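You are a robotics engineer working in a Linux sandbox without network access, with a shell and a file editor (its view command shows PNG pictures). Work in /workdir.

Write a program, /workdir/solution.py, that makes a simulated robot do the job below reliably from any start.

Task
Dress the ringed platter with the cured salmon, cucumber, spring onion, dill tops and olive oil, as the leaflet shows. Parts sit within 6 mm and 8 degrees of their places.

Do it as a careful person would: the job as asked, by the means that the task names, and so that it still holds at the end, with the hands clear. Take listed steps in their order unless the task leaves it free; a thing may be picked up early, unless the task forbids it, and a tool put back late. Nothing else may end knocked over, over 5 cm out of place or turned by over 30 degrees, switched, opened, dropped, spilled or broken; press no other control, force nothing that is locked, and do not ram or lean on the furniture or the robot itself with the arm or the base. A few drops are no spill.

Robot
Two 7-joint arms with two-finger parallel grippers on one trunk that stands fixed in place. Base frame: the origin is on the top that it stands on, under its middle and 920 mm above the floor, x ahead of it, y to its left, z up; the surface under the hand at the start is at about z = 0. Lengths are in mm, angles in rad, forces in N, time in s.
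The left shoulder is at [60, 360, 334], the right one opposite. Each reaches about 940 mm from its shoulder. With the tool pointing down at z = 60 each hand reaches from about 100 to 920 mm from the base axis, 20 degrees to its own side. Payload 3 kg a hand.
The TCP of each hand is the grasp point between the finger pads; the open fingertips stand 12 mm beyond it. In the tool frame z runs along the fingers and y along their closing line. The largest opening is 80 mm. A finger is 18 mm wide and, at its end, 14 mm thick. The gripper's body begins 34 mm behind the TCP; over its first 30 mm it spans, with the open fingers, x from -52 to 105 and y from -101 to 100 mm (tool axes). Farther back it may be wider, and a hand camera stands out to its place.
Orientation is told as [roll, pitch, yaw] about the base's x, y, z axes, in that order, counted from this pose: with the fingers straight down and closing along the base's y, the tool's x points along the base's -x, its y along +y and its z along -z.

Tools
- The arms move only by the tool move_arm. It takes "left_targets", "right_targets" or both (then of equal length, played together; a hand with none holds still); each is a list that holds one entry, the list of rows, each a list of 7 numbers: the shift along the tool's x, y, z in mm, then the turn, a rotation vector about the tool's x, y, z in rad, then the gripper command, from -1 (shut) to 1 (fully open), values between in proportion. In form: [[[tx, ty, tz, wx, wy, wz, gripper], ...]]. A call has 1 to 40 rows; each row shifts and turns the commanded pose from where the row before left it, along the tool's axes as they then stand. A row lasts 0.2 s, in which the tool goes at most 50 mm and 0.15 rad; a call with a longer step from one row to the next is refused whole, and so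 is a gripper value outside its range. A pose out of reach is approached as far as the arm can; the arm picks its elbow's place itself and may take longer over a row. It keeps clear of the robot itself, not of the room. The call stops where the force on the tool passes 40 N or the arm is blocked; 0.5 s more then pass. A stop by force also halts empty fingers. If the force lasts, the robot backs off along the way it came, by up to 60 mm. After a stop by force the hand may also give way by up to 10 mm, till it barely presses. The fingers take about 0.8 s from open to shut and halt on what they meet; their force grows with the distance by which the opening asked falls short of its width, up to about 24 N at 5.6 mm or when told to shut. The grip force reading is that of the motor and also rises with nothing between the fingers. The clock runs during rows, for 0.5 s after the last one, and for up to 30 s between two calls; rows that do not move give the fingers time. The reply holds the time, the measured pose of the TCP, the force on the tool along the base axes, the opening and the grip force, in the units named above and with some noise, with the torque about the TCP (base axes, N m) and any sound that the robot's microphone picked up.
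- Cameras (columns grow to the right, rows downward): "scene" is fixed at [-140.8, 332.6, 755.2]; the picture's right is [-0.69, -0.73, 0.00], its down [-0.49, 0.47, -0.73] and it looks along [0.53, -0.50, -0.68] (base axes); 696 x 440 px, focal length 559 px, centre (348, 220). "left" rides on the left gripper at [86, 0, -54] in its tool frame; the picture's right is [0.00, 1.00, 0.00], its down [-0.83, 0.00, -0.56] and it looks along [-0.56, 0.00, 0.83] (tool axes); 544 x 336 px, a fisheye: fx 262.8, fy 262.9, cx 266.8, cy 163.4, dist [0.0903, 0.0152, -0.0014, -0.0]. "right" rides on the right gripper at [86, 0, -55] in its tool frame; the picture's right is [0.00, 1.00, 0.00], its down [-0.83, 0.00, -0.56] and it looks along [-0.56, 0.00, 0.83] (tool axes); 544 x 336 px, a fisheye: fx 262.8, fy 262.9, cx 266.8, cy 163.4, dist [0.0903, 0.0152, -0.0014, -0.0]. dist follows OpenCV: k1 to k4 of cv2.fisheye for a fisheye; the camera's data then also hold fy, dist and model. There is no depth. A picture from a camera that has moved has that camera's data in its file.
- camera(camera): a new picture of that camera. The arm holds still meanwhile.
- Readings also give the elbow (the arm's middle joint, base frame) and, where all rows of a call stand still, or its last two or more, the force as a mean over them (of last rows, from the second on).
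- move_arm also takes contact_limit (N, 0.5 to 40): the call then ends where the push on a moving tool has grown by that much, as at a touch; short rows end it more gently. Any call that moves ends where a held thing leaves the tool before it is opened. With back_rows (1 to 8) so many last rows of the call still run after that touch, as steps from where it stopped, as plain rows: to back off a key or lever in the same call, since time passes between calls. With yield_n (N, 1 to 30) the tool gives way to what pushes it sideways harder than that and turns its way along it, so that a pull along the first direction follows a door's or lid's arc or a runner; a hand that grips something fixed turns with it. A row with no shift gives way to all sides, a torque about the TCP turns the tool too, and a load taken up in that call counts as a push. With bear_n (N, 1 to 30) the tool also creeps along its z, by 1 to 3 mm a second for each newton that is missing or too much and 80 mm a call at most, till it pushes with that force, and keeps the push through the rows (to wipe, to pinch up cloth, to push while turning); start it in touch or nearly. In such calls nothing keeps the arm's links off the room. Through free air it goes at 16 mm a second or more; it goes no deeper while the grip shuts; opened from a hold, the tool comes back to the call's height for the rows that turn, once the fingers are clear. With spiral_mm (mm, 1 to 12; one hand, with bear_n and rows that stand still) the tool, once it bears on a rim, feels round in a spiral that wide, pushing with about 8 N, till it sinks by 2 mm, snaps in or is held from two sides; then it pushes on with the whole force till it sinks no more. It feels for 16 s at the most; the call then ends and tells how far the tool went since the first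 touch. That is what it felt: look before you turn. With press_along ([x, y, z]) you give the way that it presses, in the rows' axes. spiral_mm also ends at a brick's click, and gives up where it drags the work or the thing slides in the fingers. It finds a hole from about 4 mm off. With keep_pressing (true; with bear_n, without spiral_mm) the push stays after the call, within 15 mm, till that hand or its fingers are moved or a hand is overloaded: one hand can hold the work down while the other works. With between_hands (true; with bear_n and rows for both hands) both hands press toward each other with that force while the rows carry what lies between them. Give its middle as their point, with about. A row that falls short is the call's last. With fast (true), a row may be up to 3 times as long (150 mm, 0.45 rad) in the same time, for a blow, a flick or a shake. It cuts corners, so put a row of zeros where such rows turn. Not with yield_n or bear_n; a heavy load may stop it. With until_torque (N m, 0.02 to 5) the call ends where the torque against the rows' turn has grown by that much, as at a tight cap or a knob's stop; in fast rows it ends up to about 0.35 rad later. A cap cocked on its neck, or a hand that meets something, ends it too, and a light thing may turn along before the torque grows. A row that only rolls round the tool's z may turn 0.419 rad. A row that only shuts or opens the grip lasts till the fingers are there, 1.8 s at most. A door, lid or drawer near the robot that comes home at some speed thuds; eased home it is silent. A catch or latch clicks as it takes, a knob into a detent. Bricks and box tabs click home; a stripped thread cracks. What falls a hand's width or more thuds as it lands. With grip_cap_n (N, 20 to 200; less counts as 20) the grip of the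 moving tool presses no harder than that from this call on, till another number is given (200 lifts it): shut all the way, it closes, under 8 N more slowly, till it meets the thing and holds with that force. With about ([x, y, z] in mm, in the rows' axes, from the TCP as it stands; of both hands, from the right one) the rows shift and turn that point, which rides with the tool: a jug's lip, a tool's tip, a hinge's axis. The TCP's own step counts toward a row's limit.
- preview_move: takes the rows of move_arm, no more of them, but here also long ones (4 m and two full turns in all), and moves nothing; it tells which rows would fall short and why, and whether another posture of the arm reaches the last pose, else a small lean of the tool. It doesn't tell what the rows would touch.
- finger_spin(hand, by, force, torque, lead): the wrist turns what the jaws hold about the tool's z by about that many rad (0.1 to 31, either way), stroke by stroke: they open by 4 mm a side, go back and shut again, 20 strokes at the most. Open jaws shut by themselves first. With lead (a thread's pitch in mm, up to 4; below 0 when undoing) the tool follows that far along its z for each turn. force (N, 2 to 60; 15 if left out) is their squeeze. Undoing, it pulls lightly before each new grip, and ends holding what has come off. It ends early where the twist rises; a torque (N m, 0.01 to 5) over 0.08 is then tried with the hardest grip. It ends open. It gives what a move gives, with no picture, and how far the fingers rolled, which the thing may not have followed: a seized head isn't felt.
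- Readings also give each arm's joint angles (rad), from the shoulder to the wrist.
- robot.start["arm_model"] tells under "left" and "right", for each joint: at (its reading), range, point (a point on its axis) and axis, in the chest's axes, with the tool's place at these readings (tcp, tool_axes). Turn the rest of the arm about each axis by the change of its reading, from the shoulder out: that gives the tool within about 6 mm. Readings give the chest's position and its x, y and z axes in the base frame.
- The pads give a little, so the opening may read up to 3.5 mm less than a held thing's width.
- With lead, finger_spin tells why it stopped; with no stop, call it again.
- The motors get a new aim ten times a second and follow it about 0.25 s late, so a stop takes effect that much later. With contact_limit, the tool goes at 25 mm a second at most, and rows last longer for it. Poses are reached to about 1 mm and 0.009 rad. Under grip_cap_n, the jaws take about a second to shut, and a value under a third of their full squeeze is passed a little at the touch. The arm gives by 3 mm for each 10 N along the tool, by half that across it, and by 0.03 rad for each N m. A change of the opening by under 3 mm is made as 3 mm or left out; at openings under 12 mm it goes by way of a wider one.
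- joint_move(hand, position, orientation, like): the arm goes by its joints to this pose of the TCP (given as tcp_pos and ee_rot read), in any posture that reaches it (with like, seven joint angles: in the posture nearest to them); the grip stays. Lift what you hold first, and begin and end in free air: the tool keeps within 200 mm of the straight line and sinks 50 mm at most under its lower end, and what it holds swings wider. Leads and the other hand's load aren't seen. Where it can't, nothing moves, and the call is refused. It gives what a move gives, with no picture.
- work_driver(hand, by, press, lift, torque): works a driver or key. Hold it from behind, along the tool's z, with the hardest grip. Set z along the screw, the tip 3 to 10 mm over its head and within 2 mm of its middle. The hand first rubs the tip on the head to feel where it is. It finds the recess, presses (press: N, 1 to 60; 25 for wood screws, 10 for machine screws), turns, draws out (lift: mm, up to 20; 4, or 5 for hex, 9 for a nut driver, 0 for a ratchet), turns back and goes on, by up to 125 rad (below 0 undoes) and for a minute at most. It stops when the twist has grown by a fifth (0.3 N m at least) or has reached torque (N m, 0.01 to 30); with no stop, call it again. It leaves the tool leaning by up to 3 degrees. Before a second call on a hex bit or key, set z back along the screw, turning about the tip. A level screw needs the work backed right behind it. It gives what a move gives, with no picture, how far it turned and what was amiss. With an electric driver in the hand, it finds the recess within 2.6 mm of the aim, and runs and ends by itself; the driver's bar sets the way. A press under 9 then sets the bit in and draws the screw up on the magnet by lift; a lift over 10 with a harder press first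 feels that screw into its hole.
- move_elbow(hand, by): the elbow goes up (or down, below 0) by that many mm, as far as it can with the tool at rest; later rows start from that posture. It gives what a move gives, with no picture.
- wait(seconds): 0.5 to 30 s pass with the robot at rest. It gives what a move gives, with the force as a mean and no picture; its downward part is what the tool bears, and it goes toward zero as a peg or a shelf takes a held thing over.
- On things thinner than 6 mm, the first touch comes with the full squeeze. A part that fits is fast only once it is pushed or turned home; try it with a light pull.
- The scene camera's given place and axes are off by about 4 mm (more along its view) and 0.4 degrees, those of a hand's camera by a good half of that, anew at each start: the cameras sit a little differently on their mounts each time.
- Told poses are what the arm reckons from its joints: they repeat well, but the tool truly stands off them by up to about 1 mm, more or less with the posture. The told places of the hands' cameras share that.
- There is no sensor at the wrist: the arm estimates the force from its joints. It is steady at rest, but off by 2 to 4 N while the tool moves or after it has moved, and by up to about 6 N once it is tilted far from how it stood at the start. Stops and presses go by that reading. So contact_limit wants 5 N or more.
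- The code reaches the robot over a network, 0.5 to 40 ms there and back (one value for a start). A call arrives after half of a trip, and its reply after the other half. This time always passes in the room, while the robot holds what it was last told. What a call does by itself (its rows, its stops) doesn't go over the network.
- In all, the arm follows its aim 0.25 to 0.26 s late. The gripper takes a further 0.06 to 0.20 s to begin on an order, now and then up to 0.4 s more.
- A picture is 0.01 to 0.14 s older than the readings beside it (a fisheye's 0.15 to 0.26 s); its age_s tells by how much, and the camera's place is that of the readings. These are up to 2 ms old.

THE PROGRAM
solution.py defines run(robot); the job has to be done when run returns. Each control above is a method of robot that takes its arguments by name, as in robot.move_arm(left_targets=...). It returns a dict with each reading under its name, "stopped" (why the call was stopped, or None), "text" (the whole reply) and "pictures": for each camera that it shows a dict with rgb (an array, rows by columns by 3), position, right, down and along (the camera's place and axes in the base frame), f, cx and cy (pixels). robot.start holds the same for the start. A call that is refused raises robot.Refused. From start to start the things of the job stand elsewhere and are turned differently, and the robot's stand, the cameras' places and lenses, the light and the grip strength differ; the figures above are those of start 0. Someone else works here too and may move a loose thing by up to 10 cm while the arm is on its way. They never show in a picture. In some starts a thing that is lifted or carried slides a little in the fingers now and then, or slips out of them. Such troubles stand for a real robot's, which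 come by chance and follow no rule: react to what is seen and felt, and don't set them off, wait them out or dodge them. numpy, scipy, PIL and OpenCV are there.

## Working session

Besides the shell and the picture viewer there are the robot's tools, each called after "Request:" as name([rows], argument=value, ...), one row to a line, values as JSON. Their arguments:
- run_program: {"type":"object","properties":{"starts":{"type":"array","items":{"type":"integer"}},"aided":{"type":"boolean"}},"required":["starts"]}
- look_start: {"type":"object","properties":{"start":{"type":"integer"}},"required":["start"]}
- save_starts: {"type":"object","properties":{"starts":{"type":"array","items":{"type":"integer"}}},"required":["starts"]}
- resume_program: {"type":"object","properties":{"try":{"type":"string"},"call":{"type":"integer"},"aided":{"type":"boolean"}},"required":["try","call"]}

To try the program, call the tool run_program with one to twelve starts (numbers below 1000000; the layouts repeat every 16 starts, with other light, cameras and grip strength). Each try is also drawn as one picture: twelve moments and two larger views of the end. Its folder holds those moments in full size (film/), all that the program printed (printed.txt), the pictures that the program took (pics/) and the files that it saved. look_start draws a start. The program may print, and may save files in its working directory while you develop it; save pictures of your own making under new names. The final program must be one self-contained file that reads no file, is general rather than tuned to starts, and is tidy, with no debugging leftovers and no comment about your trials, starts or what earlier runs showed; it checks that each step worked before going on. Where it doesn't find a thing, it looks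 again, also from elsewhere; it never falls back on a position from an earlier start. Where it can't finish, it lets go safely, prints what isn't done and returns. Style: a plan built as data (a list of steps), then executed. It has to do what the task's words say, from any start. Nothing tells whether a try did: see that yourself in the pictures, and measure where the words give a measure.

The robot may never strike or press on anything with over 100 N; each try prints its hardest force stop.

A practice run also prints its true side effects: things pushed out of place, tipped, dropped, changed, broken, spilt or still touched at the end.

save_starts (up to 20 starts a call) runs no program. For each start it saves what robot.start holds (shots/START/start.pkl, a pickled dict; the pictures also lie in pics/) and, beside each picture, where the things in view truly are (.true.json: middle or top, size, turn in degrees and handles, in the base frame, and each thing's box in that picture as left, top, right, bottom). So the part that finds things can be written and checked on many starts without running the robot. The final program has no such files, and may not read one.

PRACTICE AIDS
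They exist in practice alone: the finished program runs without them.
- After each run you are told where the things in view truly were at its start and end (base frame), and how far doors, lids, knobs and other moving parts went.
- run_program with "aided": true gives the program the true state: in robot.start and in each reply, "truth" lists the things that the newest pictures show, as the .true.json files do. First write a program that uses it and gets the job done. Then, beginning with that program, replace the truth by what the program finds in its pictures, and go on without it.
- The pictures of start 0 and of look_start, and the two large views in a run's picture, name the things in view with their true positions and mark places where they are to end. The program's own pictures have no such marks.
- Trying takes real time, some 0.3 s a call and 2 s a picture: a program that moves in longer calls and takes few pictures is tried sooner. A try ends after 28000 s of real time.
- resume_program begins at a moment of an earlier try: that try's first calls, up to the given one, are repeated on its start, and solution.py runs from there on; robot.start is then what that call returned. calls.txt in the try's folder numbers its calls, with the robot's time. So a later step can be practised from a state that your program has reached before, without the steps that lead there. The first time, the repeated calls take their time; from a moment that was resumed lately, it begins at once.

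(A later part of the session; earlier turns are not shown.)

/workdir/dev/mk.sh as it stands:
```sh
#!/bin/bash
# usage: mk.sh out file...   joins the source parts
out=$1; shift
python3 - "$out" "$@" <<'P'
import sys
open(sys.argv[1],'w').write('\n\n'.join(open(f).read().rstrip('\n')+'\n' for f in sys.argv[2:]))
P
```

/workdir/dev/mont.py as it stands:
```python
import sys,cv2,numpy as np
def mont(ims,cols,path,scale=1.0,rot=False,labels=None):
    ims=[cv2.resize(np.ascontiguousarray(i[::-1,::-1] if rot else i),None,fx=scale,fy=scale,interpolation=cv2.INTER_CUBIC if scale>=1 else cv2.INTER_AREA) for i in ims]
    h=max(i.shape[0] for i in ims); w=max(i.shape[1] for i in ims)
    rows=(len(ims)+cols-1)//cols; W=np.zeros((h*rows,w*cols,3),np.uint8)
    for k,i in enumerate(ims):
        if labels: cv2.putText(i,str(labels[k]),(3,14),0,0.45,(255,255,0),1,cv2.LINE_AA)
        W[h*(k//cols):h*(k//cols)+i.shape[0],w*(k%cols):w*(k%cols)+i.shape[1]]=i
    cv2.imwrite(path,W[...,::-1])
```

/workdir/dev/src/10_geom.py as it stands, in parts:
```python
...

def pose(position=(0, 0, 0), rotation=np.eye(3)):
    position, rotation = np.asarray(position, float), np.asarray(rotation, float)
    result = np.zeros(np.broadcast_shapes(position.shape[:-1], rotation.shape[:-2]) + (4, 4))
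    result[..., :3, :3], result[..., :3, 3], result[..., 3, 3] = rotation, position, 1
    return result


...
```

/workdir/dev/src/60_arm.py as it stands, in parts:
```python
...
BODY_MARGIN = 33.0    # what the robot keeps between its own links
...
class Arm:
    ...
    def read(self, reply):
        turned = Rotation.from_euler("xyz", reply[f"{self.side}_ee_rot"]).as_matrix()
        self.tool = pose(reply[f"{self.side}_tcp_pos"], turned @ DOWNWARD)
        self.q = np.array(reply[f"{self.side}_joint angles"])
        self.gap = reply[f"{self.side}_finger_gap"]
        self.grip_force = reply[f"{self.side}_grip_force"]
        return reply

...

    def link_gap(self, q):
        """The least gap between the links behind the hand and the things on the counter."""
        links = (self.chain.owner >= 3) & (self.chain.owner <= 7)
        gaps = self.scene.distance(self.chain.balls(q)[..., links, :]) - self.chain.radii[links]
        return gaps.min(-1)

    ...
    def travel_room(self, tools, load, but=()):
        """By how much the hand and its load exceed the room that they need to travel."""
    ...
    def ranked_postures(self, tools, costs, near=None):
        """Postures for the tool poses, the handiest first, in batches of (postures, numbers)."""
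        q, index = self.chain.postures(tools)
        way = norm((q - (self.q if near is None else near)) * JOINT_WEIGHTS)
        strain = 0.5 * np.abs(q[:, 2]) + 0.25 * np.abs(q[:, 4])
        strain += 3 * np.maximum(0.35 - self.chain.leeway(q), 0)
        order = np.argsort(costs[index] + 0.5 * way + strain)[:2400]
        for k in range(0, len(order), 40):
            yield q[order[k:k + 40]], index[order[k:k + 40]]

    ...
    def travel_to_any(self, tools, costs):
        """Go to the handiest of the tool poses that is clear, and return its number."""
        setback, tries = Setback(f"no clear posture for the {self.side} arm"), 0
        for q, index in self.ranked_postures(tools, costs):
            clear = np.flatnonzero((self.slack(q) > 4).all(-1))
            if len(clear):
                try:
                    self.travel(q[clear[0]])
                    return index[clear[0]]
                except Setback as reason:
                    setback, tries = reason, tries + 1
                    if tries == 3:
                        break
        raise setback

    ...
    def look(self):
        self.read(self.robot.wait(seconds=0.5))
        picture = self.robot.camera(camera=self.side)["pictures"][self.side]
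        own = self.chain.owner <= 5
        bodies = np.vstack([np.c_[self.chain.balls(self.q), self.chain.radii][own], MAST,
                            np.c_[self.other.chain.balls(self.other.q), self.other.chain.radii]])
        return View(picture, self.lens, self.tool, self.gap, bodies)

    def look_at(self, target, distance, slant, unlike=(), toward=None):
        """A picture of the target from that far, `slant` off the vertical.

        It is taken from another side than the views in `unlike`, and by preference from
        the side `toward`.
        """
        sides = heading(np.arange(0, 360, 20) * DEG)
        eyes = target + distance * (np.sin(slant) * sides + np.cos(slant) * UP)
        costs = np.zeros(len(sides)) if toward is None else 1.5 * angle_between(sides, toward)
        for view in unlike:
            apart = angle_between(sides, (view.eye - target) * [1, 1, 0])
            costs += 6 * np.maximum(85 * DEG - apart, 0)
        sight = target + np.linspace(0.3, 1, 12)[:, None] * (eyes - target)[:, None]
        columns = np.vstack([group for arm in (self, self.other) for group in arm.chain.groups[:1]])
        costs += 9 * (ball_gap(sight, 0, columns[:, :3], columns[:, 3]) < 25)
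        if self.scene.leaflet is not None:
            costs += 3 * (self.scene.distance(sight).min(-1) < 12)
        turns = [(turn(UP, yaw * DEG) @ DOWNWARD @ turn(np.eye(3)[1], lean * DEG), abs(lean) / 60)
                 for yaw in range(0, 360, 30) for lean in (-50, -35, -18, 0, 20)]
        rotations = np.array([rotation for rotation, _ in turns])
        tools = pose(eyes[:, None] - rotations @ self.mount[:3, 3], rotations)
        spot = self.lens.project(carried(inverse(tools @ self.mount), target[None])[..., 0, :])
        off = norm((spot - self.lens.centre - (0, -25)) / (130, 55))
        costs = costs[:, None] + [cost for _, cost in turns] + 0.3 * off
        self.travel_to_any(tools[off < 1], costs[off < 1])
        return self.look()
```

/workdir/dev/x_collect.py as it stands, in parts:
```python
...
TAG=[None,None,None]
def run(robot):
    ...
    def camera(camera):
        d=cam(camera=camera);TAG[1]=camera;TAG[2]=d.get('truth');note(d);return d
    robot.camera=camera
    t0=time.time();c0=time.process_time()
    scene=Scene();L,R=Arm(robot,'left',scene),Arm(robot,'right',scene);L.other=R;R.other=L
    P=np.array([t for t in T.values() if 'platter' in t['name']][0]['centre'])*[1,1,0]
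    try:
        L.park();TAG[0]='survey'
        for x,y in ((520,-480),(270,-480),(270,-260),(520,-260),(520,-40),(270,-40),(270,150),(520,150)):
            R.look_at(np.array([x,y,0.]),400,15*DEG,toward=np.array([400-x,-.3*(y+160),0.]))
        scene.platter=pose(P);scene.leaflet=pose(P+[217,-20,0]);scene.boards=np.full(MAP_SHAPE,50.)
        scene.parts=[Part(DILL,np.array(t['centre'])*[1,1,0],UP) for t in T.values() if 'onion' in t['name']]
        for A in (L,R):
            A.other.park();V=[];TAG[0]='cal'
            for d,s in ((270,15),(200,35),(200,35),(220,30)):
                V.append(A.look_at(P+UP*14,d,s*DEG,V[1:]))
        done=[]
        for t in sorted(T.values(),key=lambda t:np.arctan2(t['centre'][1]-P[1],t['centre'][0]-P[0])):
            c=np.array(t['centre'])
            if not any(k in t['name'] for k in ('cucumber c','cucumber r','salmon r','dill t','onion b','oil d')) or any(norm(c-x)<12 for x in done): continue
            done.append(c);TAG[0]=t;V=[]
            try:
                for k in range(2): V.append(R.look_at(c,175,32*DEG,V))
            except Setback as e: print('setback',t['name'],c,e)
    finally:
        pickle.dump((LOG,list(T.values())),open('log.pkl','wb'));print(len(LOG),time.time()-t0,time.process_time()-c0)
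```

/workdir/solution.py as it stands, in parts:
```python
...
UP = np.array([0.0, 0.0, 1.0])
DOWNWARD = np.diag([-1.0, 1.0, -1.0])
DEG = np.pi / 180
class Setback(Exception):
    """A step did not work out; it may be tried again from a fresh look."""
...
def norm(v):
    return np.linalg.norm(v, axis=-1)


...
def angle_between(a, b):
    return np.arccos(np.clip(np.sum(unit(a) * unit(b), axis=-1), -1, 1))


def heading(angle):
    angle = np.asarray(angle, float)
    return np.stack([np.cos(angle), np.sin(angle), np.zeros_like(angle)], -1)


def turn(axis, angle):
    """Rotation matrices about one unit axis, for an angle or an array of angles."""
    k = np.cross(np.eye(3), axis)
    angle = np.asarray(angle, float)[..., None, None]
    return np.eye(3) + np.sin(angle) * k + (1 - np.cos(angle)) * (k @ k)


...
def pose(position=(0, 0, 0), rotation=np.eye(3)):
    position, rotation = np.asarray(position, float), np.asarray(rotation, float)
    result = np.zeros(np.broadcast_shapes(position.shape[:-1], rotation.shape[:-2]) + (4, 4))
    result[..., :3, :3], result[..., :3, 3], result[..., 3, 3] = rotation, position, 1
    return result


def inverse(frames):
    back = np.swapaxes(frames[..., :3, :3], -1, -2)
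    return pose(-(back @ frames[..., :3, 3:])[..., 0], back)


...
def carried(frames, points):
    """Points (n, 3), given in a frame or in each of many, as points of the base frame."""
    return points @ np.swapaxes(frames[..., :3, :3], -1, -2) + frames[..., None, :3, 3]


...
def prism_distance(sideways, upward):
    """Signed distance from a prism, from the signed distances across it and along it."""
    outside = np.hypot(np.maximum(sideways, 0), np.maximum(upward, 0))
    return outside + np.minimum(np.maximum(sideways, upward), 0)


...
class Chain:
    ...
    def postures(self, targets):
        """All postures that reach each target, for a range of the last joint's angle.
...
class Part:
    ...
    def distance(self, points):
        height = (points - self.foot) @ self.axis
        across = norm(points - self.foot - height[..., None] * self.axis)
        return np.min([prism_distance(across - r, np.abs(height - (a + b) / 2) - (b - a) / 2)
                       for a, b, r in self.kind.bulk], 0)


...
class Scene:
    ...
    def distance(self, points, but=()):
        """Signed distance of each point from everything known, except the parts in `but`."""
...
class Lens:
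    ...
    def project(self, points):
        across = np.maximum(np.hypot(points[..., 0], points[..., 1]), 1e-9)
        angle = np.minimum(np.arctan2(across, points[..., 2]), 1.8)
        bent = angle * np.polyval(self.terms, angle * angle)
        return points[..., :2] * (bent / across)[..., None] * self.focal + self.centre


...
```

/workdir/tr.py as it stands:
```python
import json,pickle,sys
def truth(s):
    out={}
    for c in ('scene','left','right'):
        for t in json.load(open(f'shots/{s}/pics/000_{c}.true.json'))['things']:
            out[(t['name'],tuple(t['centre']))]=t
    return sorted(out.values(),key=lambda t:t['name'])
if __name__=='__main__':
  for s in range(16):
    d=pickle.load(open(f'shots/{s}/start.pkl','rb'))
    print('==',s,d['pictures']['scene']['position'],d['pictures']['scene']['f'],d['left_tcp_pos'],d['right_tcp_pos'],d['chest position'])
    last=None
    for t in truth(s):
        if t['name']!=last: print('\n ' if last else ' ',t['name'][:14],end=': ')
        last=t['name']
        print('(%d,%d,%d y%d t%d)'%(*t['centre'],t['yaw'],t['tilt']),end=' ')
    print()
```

```bash
cd /workdir && python3 tr.py | cut -c1-260; python3 -c "
import tr
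for t in tr.truth(0)[:30]: print({k:v for k,v in t.items() if k!='box'})" | cut -c1-240 | awk 'NR%3==1'
```

```text
== 0 [-140.8  332.6  755.2] 558.6 [557.8, 46.3, 332.7] [427.8, -361.3, 335.6] [0.0, -0.0, 334.0]
  cucumber cup: (212,59,21 y-90 t0) (322,-66,17 y-176 t12) (181,-247,13 y95 t0) 
  cucumber ribbo: (411,10,14 y14 t0) (193,-112,19 y158 t15) (345,-1,14 y5 t0) 
  dill top: (574,72,6 y127 t78) (501,-139,6 y79 t78) (493,-328,6 y35 t78) 
  ringed platter: (350,-220,7 y-90 t0) 
  salmon roll: (254,-463,23 y-114 t0) (186,-335,14 y8 t90) (469,-391,15 y18 t0) 
  spring onion b: (495,38,37 y-90 t0) (495,-26,37 y-90 t0) (495,-90,37 y-90 t0) 
== 1 [  89.3   59.1 1033.3] 580.2 [533.8, 208.8, 321.6] [461.5, -243.6, 293.5] [0.1, 0.1, 334.1]
  cucumber cup: (175,-95,13 y-100 t0) (190,149,21 y-101 t0) (420,41,13 y-56 t0) 
  cucumber ribbo: (273,159,22 y-90 t0) (337,94,14 y-174 t0) (378,-281,22 y80 t0) 
  dill top: (548,189,6 y168 t78) (393,139,6 y6 t78) (512,-203,6 y-102 t78) 
  ringed platter: (350,-120,7 y-90 t0) 
  salmon roll: (248,-438,15 y76 t0) (203,-200,15 y-179 t0) (242,-323,23 y-83 t0) 
  spring onion b: (495,138,37 y-90 t0) (495,74,37 y-90 t0) (495,10,37 y-90 t0) 
== 2 [  18.1  -80.3 1012.2] 498.2 [598.7, 315.7, 248.5] [542.9, -184.9, 327.8] [-0.0, -0.0, 334.0]
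  cucumber cup: (212,209,21 y-90 t0) (380,193,13 y-138 t0) (212,81,21 y-40 t0) 
  cucumber ribbo: (189,-43,14 y118 t0) (273,145,22 y-20 t0) (273,81,22 y50 t0) 
  dill top: (621,189,6 y-107 t78) (504,-18,6 y155 t78) (504,-151,6 y-12 t78) 
  ringed platter: (350,-70,7 y-90 t0) 
  salmon roll: (175,-121,15 y57 t0) (413,-228,14 y-81 t90) (495,-94,15 y44 t0) 
  spring onion b: (477,207,37 y-88 t0) (479,143,37 y-88 t0) (481,79,37 y-88 t0) 
== 3 [ 32.2 -66.5 984.2] 567.4 [647.3, 178.6, 250.7] [590.8, -273.9, 332.1] [0.0, -0.1, 333.9]
  cucumber cup: (424,61,13 y153 t0) (212,95,21 y-65 t0) (212,31,21 y-40 t0) 
  cucumber ribbo: (432,153,14 y-95 t0) (313,158,19 y-178 t18) (175,-90,14 y-85 t0) 
  dill top: (588,167,6 y-166 t78) (359,98,6 y-152 t78) (356,30,6 y-147 t78) 
  ringed platter: (346,-125,7 y-90 t0) 
  salmon roll: (481,-317,15 y-171 t0) (235,-407,23 y20 t0) (316,-367,23 y-130 t0) 
  spring onion b: (495,138,37 y-90 t0) (495,74,37 y-90 t0) (495,10,37 y-90 t0) 
== 4 [  29.5   23.2 1023.4] 508.9 [670.5, 48.8, 265.4] [496.3, -415.5, 309.0] [0.1, 0.1, 334.0]
  cucumber cup: (212,159,21 y-90 t0) (212,95,21 y-65 t0) (183,3,21 y-160 t0) 
  cucumber ribbo: (379,66,14 y-179 t0) (189,-140,14 y-68 t0) (311,50,20 y-58 t21) 
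  dill top: (630,136,6 y-85 t78) (518,-60,6 y107 t78) (442,192,6 y-34 t78) 
  ringed platter: (350,-120,7 y-90 t0) 
  salmon roll: (172,-257,15 y-176 t0) (184,-403,15 y93 t0) (271,-439,15 y116 t0) 
  spring onion b: (495,138,37 y-90 t0) (495,74,37 y-90 t0) (495,10,37 y-90 t0) 
== 5 [ 131.8 -720.   654.5] 534.7 [572.0, 267.7, 275.8] [525.4, -220.4, 341.8] [0.1, -0.0, 333.9]
  cucumber cup: (364,144,13 y175 t0) (191,129,21 y127 t0) (212,31,21 y-40 t0) 
  cucumber ribbo: (409,71,14 y41 t0) (273,95,22 y-20 t0) (273,31,22 y50 t0) 
  dill top: (428,149,6 y-105 t78) (591,118,6 y120 t78) (443,-309,6 y-94 t78) 
  ringed platter: (350,-120,7 y-90 t0) 
  salmon roll: (179,-99,15 y8 t0) (176,-186,15 y-40 t0) (514,-209,15 y169 t0) 
  spring onion b: (495,138,37 y-90 t0) (495,74,37 y-90 t0) (495,10,37 y-90 t0) 
== 6 [-44.2 180.6 723.4] 478.0 [578.5, -92.8, 258.0] [442.3, -505.2, 318.0] [0.1, -0.1, 334.0]
  cucumber cup: (193,-296,13 y-80 t0) (173,-83,19 y103 t19) (174,-162,20 y-74 t21) 
  cucumber ribbo: (357,-138,14 y-79 t0) (342,-58,14 y106 t0) (273,-169,22 y50 t0) 
  dill top: (425,-144,6 y-48 t78) (433,-51,6 y95 t78) (527,-269,6 y154 t78) 
  ringed platter: (350,-320,7 y-90 t0) 
  salmon roll: (304,-565,23 y128 t0) (186,-406,15 y-117 t0) (495,-596,15 y-75 t0) 
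  spring onion b: (509,-48,37 y-89 t0) (510,-112,37 y-89 t0) (511,-176,37 y-89 t0) 
== 7 [ -58.2   94.2 1245.8] 604.4 [518.5, 164.0, 310.5] [521.9, -188.6, 284.3] [-0.1, 0.3, 333.9]
  cucumber cup: (212,159,21 y-90 t0) (212,95,21 y-65 t0) (187,-82,13 y-96 t0) 
  cucumber ribbo: (341,154,14 y-17 t0) (418,63,14 y-52 t0) (175,-183,14 y128 t0) 
  dill top: (506,168,41 y-94 t3) (434,158,6 y5 t78) (598,103,6 y-131 t78) 
  ringed platter: (350,-120,7 y-90 t0) 
  salmon roll: (425,-298,14 y92 t90) (498,-376,15 y55 t0) (502,-220,15 y-72 t0) 
  spring onion b: (506,139,37 y-93 t0) (503,76,37 y-93 t0) (499,12,37 y-93 t0) 
== 8 [ 148.4 -777.7  757.2] 503.8 [633.9, 107.7, 261.4] [490.0, -334.4, 344.9] [0.0, -0.0, 334.0]
  cucumber cup: (203,76,21 y11 t0) (425,-1,13 y41 t0) (175,-147,13 y-26 t0) 
  cucumber ribbo: (620,89,14 y120 t0) (304,36,22 y-94 t0) (188,-270,14 y-155 t0) 
  dill top: (512,-97,6 y22 t78) (391,90,6 y115 t78) (501,-185,6 y-20 t78) 
  ringed platter: (350,-170,7 y-90 t0) 
  salmon roll: (191,-461,19 y-120 t21) (510,-307,15 y73 t0) (454,-426,15 y60 t0) 
  spring onion b: (498,112,37 y-88 t0) (500,48,37 y-88 t0) (503,-16,37 y-88 t0) 
== 9 [  66.  -957.9  604.3] 509.1 [485.4, -4.0, 323.4] [356.4, -424.2, 313.4] [-0.0, 0.1, 334.2]
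  cucumber cup: (212,59,21 y-90 t0) (176,-227,13 y-109 t0) (212,-69,21 y-40 t0) 
  cucumber ribbo: (389,-32,14 y86 t0) (313,-13,19 y60 t18) (516,-184,14 y109 t0) 
  dill top: (598,102,6 y103 t78) (466,70,22 y31 t111) (596,14,6 y-180 t78) 
  ringed platter: (350,-220,7 y-90 t0) 
  salmon roll: (510,-367,15 y-37 t0) (191,-299,15 y-73 t0) (277,-538,14 y-179 t90) 
  spring onion b: (495,38,37 y-90 t0) (495,-26,37 y-90 t0) (495,-90,37 y-90 t0) 
== 10 [   3.1 -647.5  726.8] 487.6 [629.4, 172.9, 279.0] [511.1, -293.3, 286.8] [-0.0, -0.0, 334.0]
  cucumber cup: (269,145,21 y144 t0) 
  cucumber ribbo: (348,132,14 y114 t0) (516,-99,14 y142 t0) (271,55,22 y34 t0) 
  dill top: (624,143,6 y-67 t78) (418,125,6 y13 t78) (403,64,6 y-83 t78) 
  leaflet: (664,-140,133 y-90 t0) 
  olive oil dish: (300,-395,22 y-122 t0) 
  ringed platter: (350,-120,7 y-90 t0) 
  salmon roll: (500,-215,15 y-93 t0) (354,-317,23 y174 t0) (490,-288,15 y-11 t0) 
  spring onion b: (506,143,37 y-88 t0) (509,79,37 y-88 t0) (511,15,37 y-88 t0) 
== 11 [-111.4  221.2  814.2] 512.7 [598.3, 21.5, 271.5] [499.2, -416.1, 313.9] [0.0, 0.1, 333.9]
  cucumber cup: (196,31,21 y-169 t0) (276,9,21 y78 t0) (362,-41,13 y128 t0) 
  cucumber ribbo: (353,33,14 y-81 t0) (200,-157,14 y91 t0) (273,-69,22 y50 t0) 
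  dill top: (573,15,6 y115 t78) (440,-62,6 y118 t78) (423,42,6 y20 t78) 
  ringed platter: (350,-220,7 y-90 t0) 
  salmon roll: (350,-542,14 y3 t90) (171,-457,15 y14 t0) (462,-452,15 y-171 t0) 
  spring onion b: (495,38,37 y-90 t0) (495,-26,37 y-90 t0) (495,-90,37 y-90 t0) 
== 12 [ 115.5 -739.9  655.5] 534.0 [619.5, 162.3, 313.0] [542.7, -357.8, 308.8] [0.1, 0.0, 333.9]
  cucumber cup: (200,109,21 y-49 t0) (173,-143,13 y-145 t0) (287,150,21 y56 t0) 
  cucumber ribbo: (380,63,14 y-10 t0) (299,79,22 y3 t0) (189,-61,14 y24 t0) 
  dill top: (516,168,6 y99 t78) (516,-126,6 y144 t78) (384,148,6 y-38 t78) 
  ringed platter: (350,-120,7 y-90 t0) 
  salmon roll: (507,-298,15 y121 t0) (171,-268,15 y-4 t0) (412,-271,23 y45 t0) 
  spring onion b: (462,175,37 y-93 t0) (458,111,37 y-93 t0) (455,47,37 y-93 t0) 
== 13 [  22.  -638.8  765.9] 604.4 [640.4, 201.8, 256.3] [505.1, -242.8, 277.5] [-0.1, -0.1, 334.1]
  cucumber cup: (212,159,21 y-90 t0) (212,95,21 y-65 t0) (189,-72,13 y-80 t0) 
  cucumber ribbo: (420,134,14 y51 t0) (394,53,14 y-173 t0) (320,43,18 y-99 t14) 
  dill top: (596,86,6 y79 t78) (339,148,6 y43 t78) (612,193,6 y138 t78) 
  olive oil dish: (365,-400,22 y142 t0) 
  ringed platter: (350,-120,7 y-90 t0) 
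  salmon roll: (426,-305,15 y102 t0) (512,-102,15 y33 t0) 
  spring onion b: (495,138,37 y-90 t0) (495,74,37 y-90 t0) (495,10,37 y-90 t0) 
== 14 [  56.1 -717.2  736. ] 426.4 [540.0, 48.9, 337.6] [573.3, -360.2, 240.4] [-0.0, -0.1, 333.8]
  cucumber cup: (212,109,21 y-90 t0) (176,-6,21 y72 t23) (411,39,13 y-31 t0) 
  cucumber ribbo: (273,109,22 y-90 t0) (321,10,18 y-15 t13) (178,-157,14 y-107 t0) 
  dill top: (537,42,6 y-31 t78) (680,84,6 y-67 t78) (454,135,6 y173 t78) 
  ringed platter: (350,-170,7 y-90 t0) 
  salmon roll: (171,-335,15 y32 t0) (180,-445,15 y158 t0) (360,-433,23 y-172 t0) 
  spring onion b: (495,88,37 y-90 t0) (495,24,37 y-90 t0) (495,-40,37 y-90 t0) 
== 15 [ 81.8 625.7 620.4] 604.4 [555.7, 114.7, 342.5] [507.7, -322.6, 242.1] [0.2, -0.1, 334.0]
  cucumber cup: (212,159,21 y-90 t0) (386,153,13 y90 t0) (187,45,21 y44 t0) 
  cucumber ribbo: (280,130,22 y-177 t0) (180,-173,14 y61 t0) (312,47,20 y-11 t20) 
  dill top: (593,116,6 y75 t78) (397,70,6 y69 t78) (525,-221,6 y-118 t78) 
  ringed platter: (350,-120,7 y-90 t0) 
  salmon roll: (489,-283,15 y-1 t0) (260,-343,23 y-169 t0) (444,-300,15 y175 t0) 
  spring onion b: (498,138,37 y-89 t0) (499,74,37 y-89 t0) (501,10,37 y-89 t0) 
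{'name': 'cucumber cup', 'centre': [212.0, 59.0, 21.0], 'size': [46.0, 46.0, 26.0], 'yaw': -90.0, 'tilt': 0, 'foot_top_z': [8.0, 34.0]}
{'name': 'cucumber ribbon curl', 'centre': [411.0, 10.0, 14.0], 'size': [45.0, 43.0, 27.0], 'yaw': 14.0, 'tilt': 0, 'foot_top_z': [0.0, 27.0]}
{'name': 'dill top', 'centre': [574.0, 72.0, 6.0], 'size': [30.0, 32.0, 72.0], 'yaw': 127.0, 'tilt': 78, 'foot_top_z': [-22.0, 34.0]}
{'name': 'ringed platter', 'centre': [350.0, -220.0, 7.0], 'size': [230.0, 226.0, 14.0], 'yaw': -90.0, 'tilt': 0, 'foot_top_z': [0.0, 14.0]}
{'name': 'salmon roll', 'centre': [469.0, -391.0, 15.0], 'size': [29.0, 28.0, 30.0], 'yaw': 18.0, 'tilt': 0, 'foot_top_z': [0.0, 30.0]}
{'name': 'spring onion brush', 'centre': [495.0, -90.0, 37.0], 'size': [16.0, 15.0, 64.0], 'yaw': -90.0, 'tilt': 0, 'foot_top_z': [5.0, 69.0]}
```

View /workdir/start0/pics/000_scene.png

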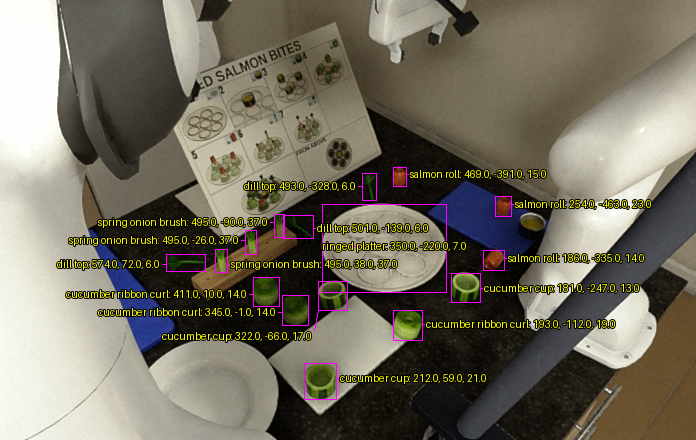

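```bash
cd /workdir/dev && python3 - <<'E'
import re
s=open('src/60_arm.py').read()
i=s.index('    def look_at(')
s=s[:i]+'''    def look_at(self, target, distance, slant, unlike=(), toward=None):
        """A picture of the target from about that far, and about `slant` off the vertical.

        It is taken from another side than the views in `unlike`, and by preference from
        the side `toward`.
        """
        options = [(heading(side * DEG), step) for side in range(0, 360, 20) for step in range(4)]
        sides, steps = (np.array(column) for column in zip(*options))
        slants = (slant + 8 * DEG * steps)[:, None]
        lines = np.sin(slants) * sides + np.cos(slants) * UP
        eyes = target + lines * (distance * (1 + 0.11 * steps))[:, None]
        costs = 1.3 * steps + (0 if toward is None else 1.5 * angle_between(sides, toward))
        for view in unlike:
            costs += 9 * np.maximum(1.3 * slant - angle_between(lines, view.eye - target), 0)
        sight = target + np.linspace(0.3, 1, 12)[:, None] * (eyes - target)[:, None]
        costs += 20 * (self.column_distance(sight).min(-1) < 25)
        if self.scene.leaflet is not None:
            costs += 3 * (self.scene.distance(sight).min(-1) < 12)
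        turns = [(turn(UP, yaw * DEG) @ DOWNWARD @ turn(np.eye(3)[1], lean * DEG), abs(lean) / 60)
                 for yaw in range(0, 360, 20) for lean in (-50, -35, -18, 0, 20)]
        rotations = np.array([rotation for rotation, _ in turns])
        tools = pose(eyes[:, None] - rotations @ self.mount[:3, 3], rotations)
        spot = self.lens.project(carried(inverse(tools @ self.mount), target[None])[..., 0, :])
        off = norm((spot - self.lens.centre - (0, -35)) / (130, 65))
        costs = costs[:, None] + [cost for _, cost in turns] + 0.3 * off
        self.travel_to_any(tools[off < 1], costs[off < 1])
        return self.look()
'''
s=s.replace('''    def link_gap(self, q):''','''    def column_distance(self, points):
        """Distance of each point from the columns that carry the two shoulders."""
        across = np.min([norm(points[..., :2] - arm.chain.shoulder[:2])
                         for arm in (self, self.other)], 0)
        z = points[..., 2]
        return prism_distance(across - np.interp(z, (90, 150), (72, 58)), z - 390)

    def link_gap(self, q):''')
s=s.replace('''        setback, tries = Setback(f"no clear posture for the {self.side} arm"), 0
        for q, index in self.ranked_postures(tools, costs):
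''','''        setback, tries = Setback(f"no clear posture for the {self.side} arm"), 0
        roomy = (self.travel_room(tools, self.load) > 4) & (self.column_gap(tools) > BODY_MARGIN)
        for q, index in self.ranked_postures(tools, np.where(roomy, costs, np.inf)):
''')
s=s.replace('''    def link_gap(self, q):''','''    def column_gap(self, tools):
        hand = self.chain.hand
        return (self.column_distance(carried(tools, hand[:, :3])) - hand[:, 3]).min(-1)

    def link_gap(self, q):''')
s=s.replace('''        q, index = self.chain.postures(tools)
        way =''','''        best = np.argsort(costs)[:min(250, np.isfinite(costs).sum())]
        q, index = self.chain.postures(tools[best])
        index = best[index]
        way =''')
s=s.replace("strain)[:2400]","strain)[:6000]")
open('src/60_arm.py','w').write(s)
E
./mk.sh ../solution.py src/*.py x_collect.py; for s in 6 14 0 4 11; do python3 fake.py $s > /tmp/f$s.txt; grep -c -E '^(left|right)' /tmp/f$s.txt; grep -v -E '^(left|right)' /tmp/f$s.txt; done
```

```text
55
46 3.659592866897583 3.6725718009999997
57
46 4.64658784866333 4.64880392
56
46 3.7409543991088867 3.739602564
54
46 3.7658185958862305 3.764383109
54
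46 3.125173807144165 3.142086662
```

Request:
run_program(starts=[0,6], aided=true)

```text
start 0: the program ran to its end; ended at 176 s after 148 calls; force stops 0; side effects: none; picture: runs/009_start0/film.png
truly, at the start (base frame, mm): ringed platter middle [350.0, -220.0, 7.0], turned -90.0 degrees; cucumber cup middle [212.0, 59.0, 21.0], turned -90.0 degrees; salmon roll middle [254.0, -463.0, 23.0], turned -114.0 degrees; dill top middle [574.0, 72.0, 6.0], turned 127.0 degrees; cucumber ribbon curl middle [411.0, 10.0, 14.0], turned 14.0 degrees; spring onion brush middle [495.0, 38.0, 37.0], turned -90.0 degrees; cucumber cup middle [322.0, -66.0, 17.0], turned -176.0 degrees; salmon roll middle [186.0, -335.0, 14.0], turned 8.0 degrees; dill top middle [501.0, -139.0, 6.0], turned 79.0 degrees; cucumber ribbon curl middle [193.0, -112.0, 19.0], turned 158.0 degrees; spring onion brush middle [495.0, -26.0, 37.0], turned -90.0 degrees; cucumber cup middle [181.0, -247.0, 13.0], turned 95.0 degrees; salmon roll middle [469.0, -391.0, 15.0], turned 18.0 degrees; dill top middle [493.0, -328.0, 6.0], turned 35.0 degrees; cucumber ribbon curl middle [345.0, -1.0, 14.0], turned 5.0 degrees; spring onion brush middle [495.0, -90.0, 37.0], turned -90.0 degrees
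truly, at the end (base frame, mm): ringed platter middle [350.0, -220.0, 7.0], turned -90.0 degrees; cucumber cup middle [212.0, 59.0, 21.0], turned -90.0 degrees; cucumber ribbon curl middle [411.0, 10.0, 14.0], turned 14.0 degrees; spring onion brush middle [495.0, 38.0, 37.0], turned -90.0 degrees; cucumber cup middle [322.0, -66.0, 17.0], turned -176.0 degrees; salmon roll middle [186.0, -335.0, 14.0], turned 8.0 degrees; dill top middle [501.0, -139.0, 6.0], turned 79.0 degrees; cucumber ribbon curl middle [193.0, -112.0, 19.0], turned 158.0 degrees; spring onion brush middle [495.0, -26.0, 37.0], turned -90.0 degrees; cucumber cup middle [181.0, -247.0, 13.0], turned 95.0 degrees; salmon roll middle [469.0, -391.0, 15.0], turned 18.0 degrees; dill top middle [493.0, -328.0, 6.0], turned 35.0 degrees; cucumber ribbon curl middle [345.0, -1.0, 14.0], turned 5.0 degrees; spring onion brush middle [495.0, -90.0, 37.0], turned -90.0 degrees; olive oil dish middle [184.0, -454.0, 22.0], turned -139.0 degrees; vegetable board middle [242.0, -5.0, 4.0], turned -90.0 degrees
46 141.16063141822815 4.329383917

start 6: the program ran to its end; ended at 174 s after 147 calls; force stops 0; side effects: none; picture: runs/009_start6/film.png
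truly, at the start (base frame, mm): ringed platter middle [350.0, -320.0, 7.0], turned -90.0 degrees; cucumber cup middle [193.0, -296.0, 13.0], turned -80.0 degrees; salmon roll middle [304.0, -565.0, 23.0], turned 128.0 degrees; dill top middle [425.0, -144.0, 6.0], turned -48.0 degrees; cucumber ribbon curl middle [357.0, -138.0, 14.0], turned -79.0 degrees; spring onion brush middle [509.0, -48.0, 37.0], turned -89.0 degrees; cucumber cup middle [173.0, -83.0, 19.0], turned 103.0 degrees; salmon roll middle [186.0, -406.0, 15.0], turned -117.0 degrees; dill top middle [433.0, -51.0, 6.0], turned 95.0 degrees; cucumber ribbon curl middle [342.0, -58.0, 14.0], turned 106.0 degrees; spring onion brush middle [510.0, -112.0, 37.0], turned -89.0 degrees; cucumber cup middle [174.0, -162.0, 20.0], turned -74.0 degrees; salmon roll middle [495.0, -596.0, 15.0], turned -75.0 degrees; dill top middle [527.0, -269.0, 6.0], turned 154.0 degrees; cucumber ribbon curl middle [273.0, -169.0, 22.0], turned 50.0 degrees; spring onion brush middle [511.0, -176.0, 37.0], turned -89.0 degrees
truly, at the end (base frame, mm): ringed platter middle [350.0, -320.0, 7.0], turned -90.0 degrees; cucumber cup middle [193.0, -296.0, 13.0], turned -80.0 degrees; salmon roll middle [304.0, -565.0, 23.0], turned 128.0 degrees; dill top middle [425.0, -144.0, 6.0], turned -48.0 degrees; cucumber ribbon curl middle [357.0, -138.0, 14.0], turned -79.0 degrees; spring onion brush middle [509.0, -48.0, 37.0], turned -89.0 degrees; cucumber cup middle [173.0, -83.0, 19.0], turned 103.0 degrees; salmon roll middle [186.0, -406.0, 15.0], turned -117.0 degrees; dill top middle [433.0, -51.0, 6.0], turned 95.0 degrees; cucumber ribbon curl middle [342.0, -58.0, 14.0], turned 106.0 degrees; spring onion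 brush middle [510.0, -112.0, 37.0], turned -89.0 degrees; cucumber cup middle [113.0, -173.0, 13.0], turned -78.0 degrees; dill top middle [527.0, -269.0, 6.0], turned 154.0 degrees; cucumber ribbon curl middle [273.0, -169.0, 22.0], turned 50.0 degrees; spring onion brush middle [511.0, -176.0, 37.0], turned -89.0 degrees; olive oil dish middle [468.0, -498.0, 14.0], turned -144.0 degrees
46 138.99865126609802 4.61544197
```

```bash
ls /workdir/runs
```

```text
002_start1
003_start0
004_start0
005_start7
006_start10
007_start0
008_start14
009_start0
009_start6
```

```bash
cd /workdir/dev && cat > show.py <<'E'
import pickle,sys,numpy as np
from mont import mont
L,T=pickle.load(open(f'../runs/{sys.argv[1]}/log.pkl','rb'))
a,b=int(sys.argv[2]),int(sys.argv[3])
lab=[f"{k} {e['tag'] if isinstance(e['tag'],str) else e['tag']['name'][:12]} {np.round(e['picture']['position']).astype(int)}" for k,e in enumerate(L)]
mont([e['picture']['rgb'] for e in L[a:b]],int(sys.argv[4]),'../v/a.png',float(sys.argv[5]),labels=lab[a:b])
E
python3 show.py 009_start0 0 12 3 1
```

```text
(no output)
```

View /workdir/v/a.png

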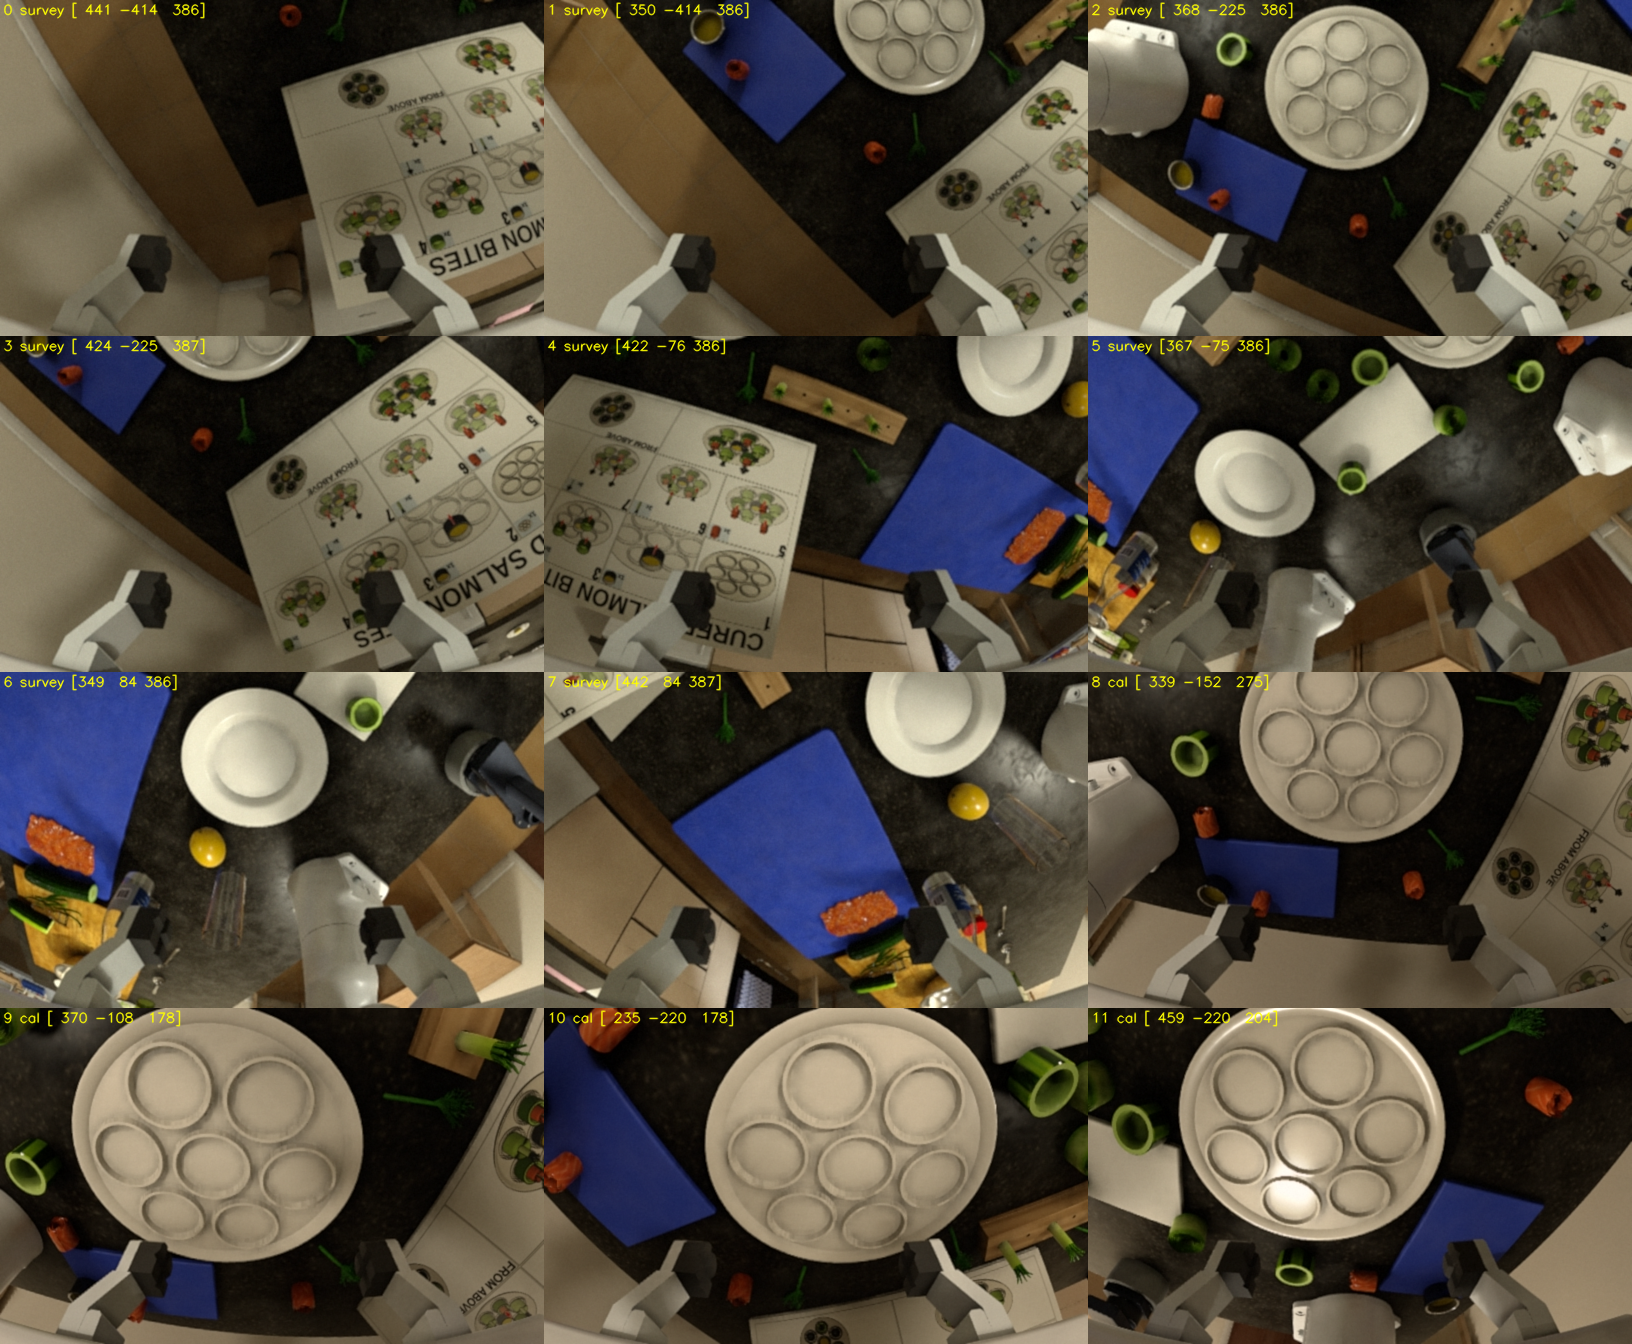

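```bash
cd /workdir/dev && python3 show.py 009_start0 16 46 5 0.7
```

```text
(no output)
```

View /workdir/v/a.png

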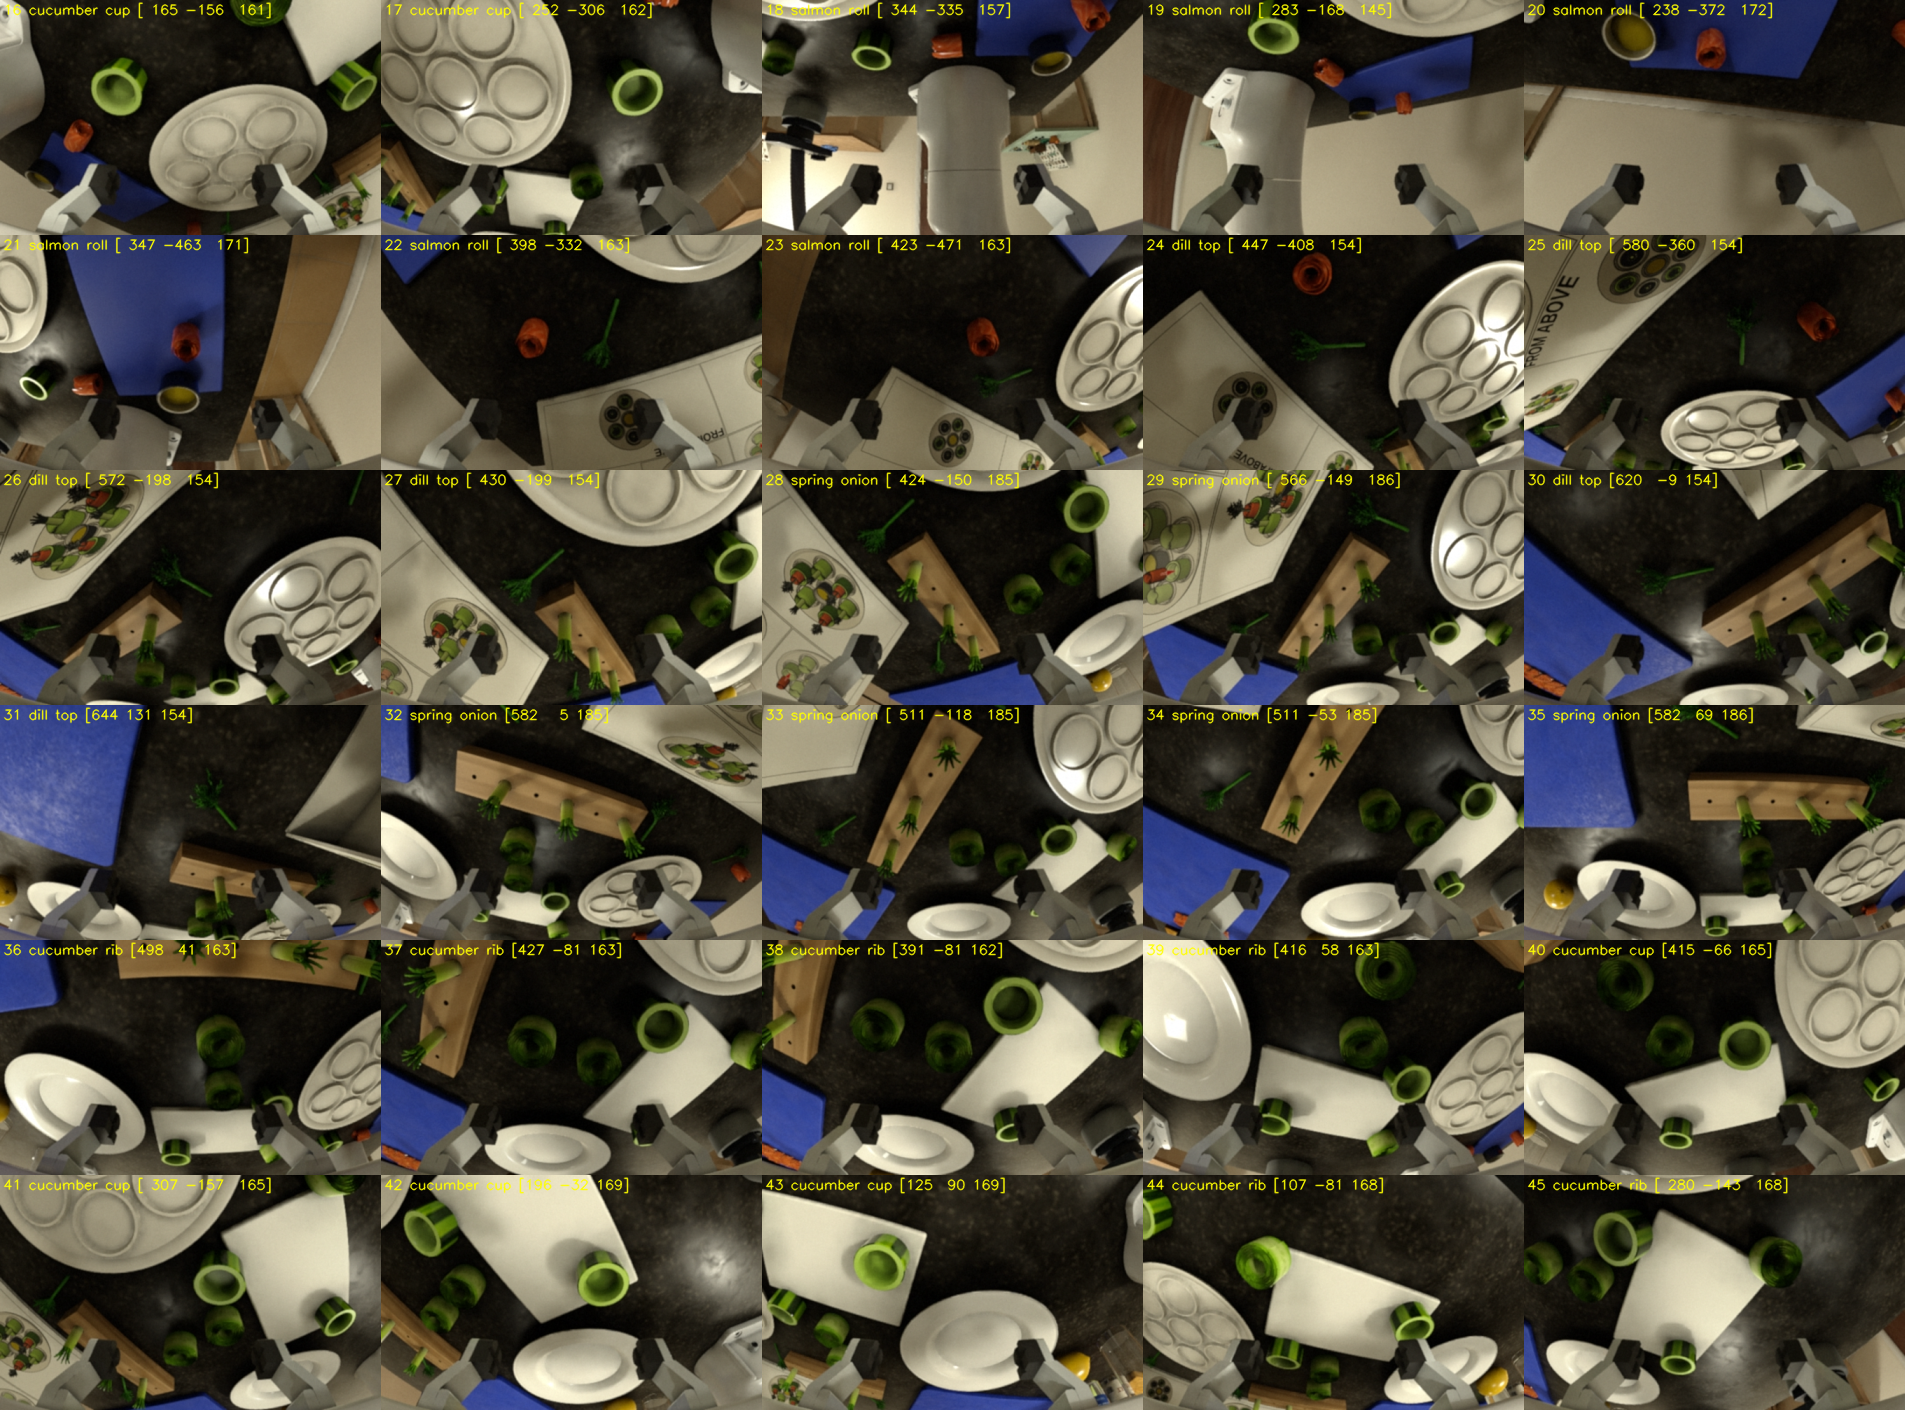

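```bash
cd /workdir/dev && python3 - <<'E'
s=open('src/60_arm.py').read()
s=s.replace('''    def look_at(self''','''    def look_down(self, eye, bearing):
        """A picture straight down from `eye`, its long side about along the bearing."""
        options = [(side + off, lean) for side in (-90, 90) for off in (-30, 0, 30)
                   for lean in (38, 25)]
        rotations = np.array([attitude(bearing + yaw * DEG, lean * DEG) for yaw, lean in options])
        costs = np.array([abs(abs(yaw) - 90) / 20 - lean / 10 for yaw, lean in options])
        self.travel_to_any(pose(eye - rotations @ self.mount[:3, 3], rotations), costs)
        return self.look()

    def look_at(self''')
s=s.replace('''        turns = [(turn(UP, yaw * DEG) @ DOWNWARD @ turn(np.eye(3)[1], lean * DEG), abs(lean) / 60)
                 for yaw in range(0, 360, 20) for lean in (-50, -35, -18, 0, 20)]''','''        turns = [(attitude(yaw * DEG, lean * DEG), abs(lean) / 80)
                 for yaw in range(0, 360, 20) for lean in (-50, -35, -18, 0, 16, 32)]''')
s=s.replace("+ 0.3 * off","+ 0.6 * off")
open('src/60_arm.py','w').write(s)
s=open('src/10_geom.py').read()
s=s.replace('''def pose(position''','''def attitude(yaw, lean):
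    """The tool's axes: pointing down, then leaning so that its camera rises, then turned."""
    return turn(UP, yaw) @ DOWNWARD @ turn(np.eye(3)[1], lean)


def pose(position''')
open('src/10_geom.py','w').write(s)
s=open('x_collect.py').read()
s=s.replace('''        for x,y in ((520,-480),(270,-480),(270,-260),(520,-260),(520,-40),(270,-40),(270,150),(520,150)):
            R.look_at(np.array([x,y,0.]),400,15*DEG,toward=np.array([400-x,-.3*(y+160),0.]))
''','''        for x,y in ((480,-400),(340,-280),(480,-130),(340,20)):
            R.look_down(np.array([x,y,440.]),90*DEG)
''')
s=s.replace('''        done=[]
''','''        done=[];TAG[0]='sweep'
        for x,y in ((130,-280),(-40,-200),(130,-100),(-80,-10),(130,80),(-100,170),(170,260),(-60,330),(200,370)):
            try: R.look_down(P+[x,y,290],0)
            except Setback as e: print(x,y,e)
''')
s=s.replace('''                for k in range(2): V.append(R.look_at(c,175,32*DEG,V))
''','''                for k in range(2): V.append(R.look_at(c,175,32*DEG,V))
                if 'salmon' in t['name'] and t['tilt']>50:
                    V=[]
                    for k in range(5): V.append(R.look_at(c,165,50*DEG,V))
''')
open('x_collect.py','w').write(s)
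E
./mk.sh ../solution.py src/*.py x_collect.py; for s in 6 14 0 2; do python3 fake.py $s > /tmp/f$s.txt; grep -c -E '^(left|right)' /tmp/f$s.txt; grep -v -E '^(left|right)' /tmp/f$s.txt; done
```

```text
60
51 4.079011678695679 3.9973944390000002
62
51 4.920035123825073 4.860725546
67
56 4.4116692543029785 4.361727453
68
56 4.54168438911438 4.497826057
```

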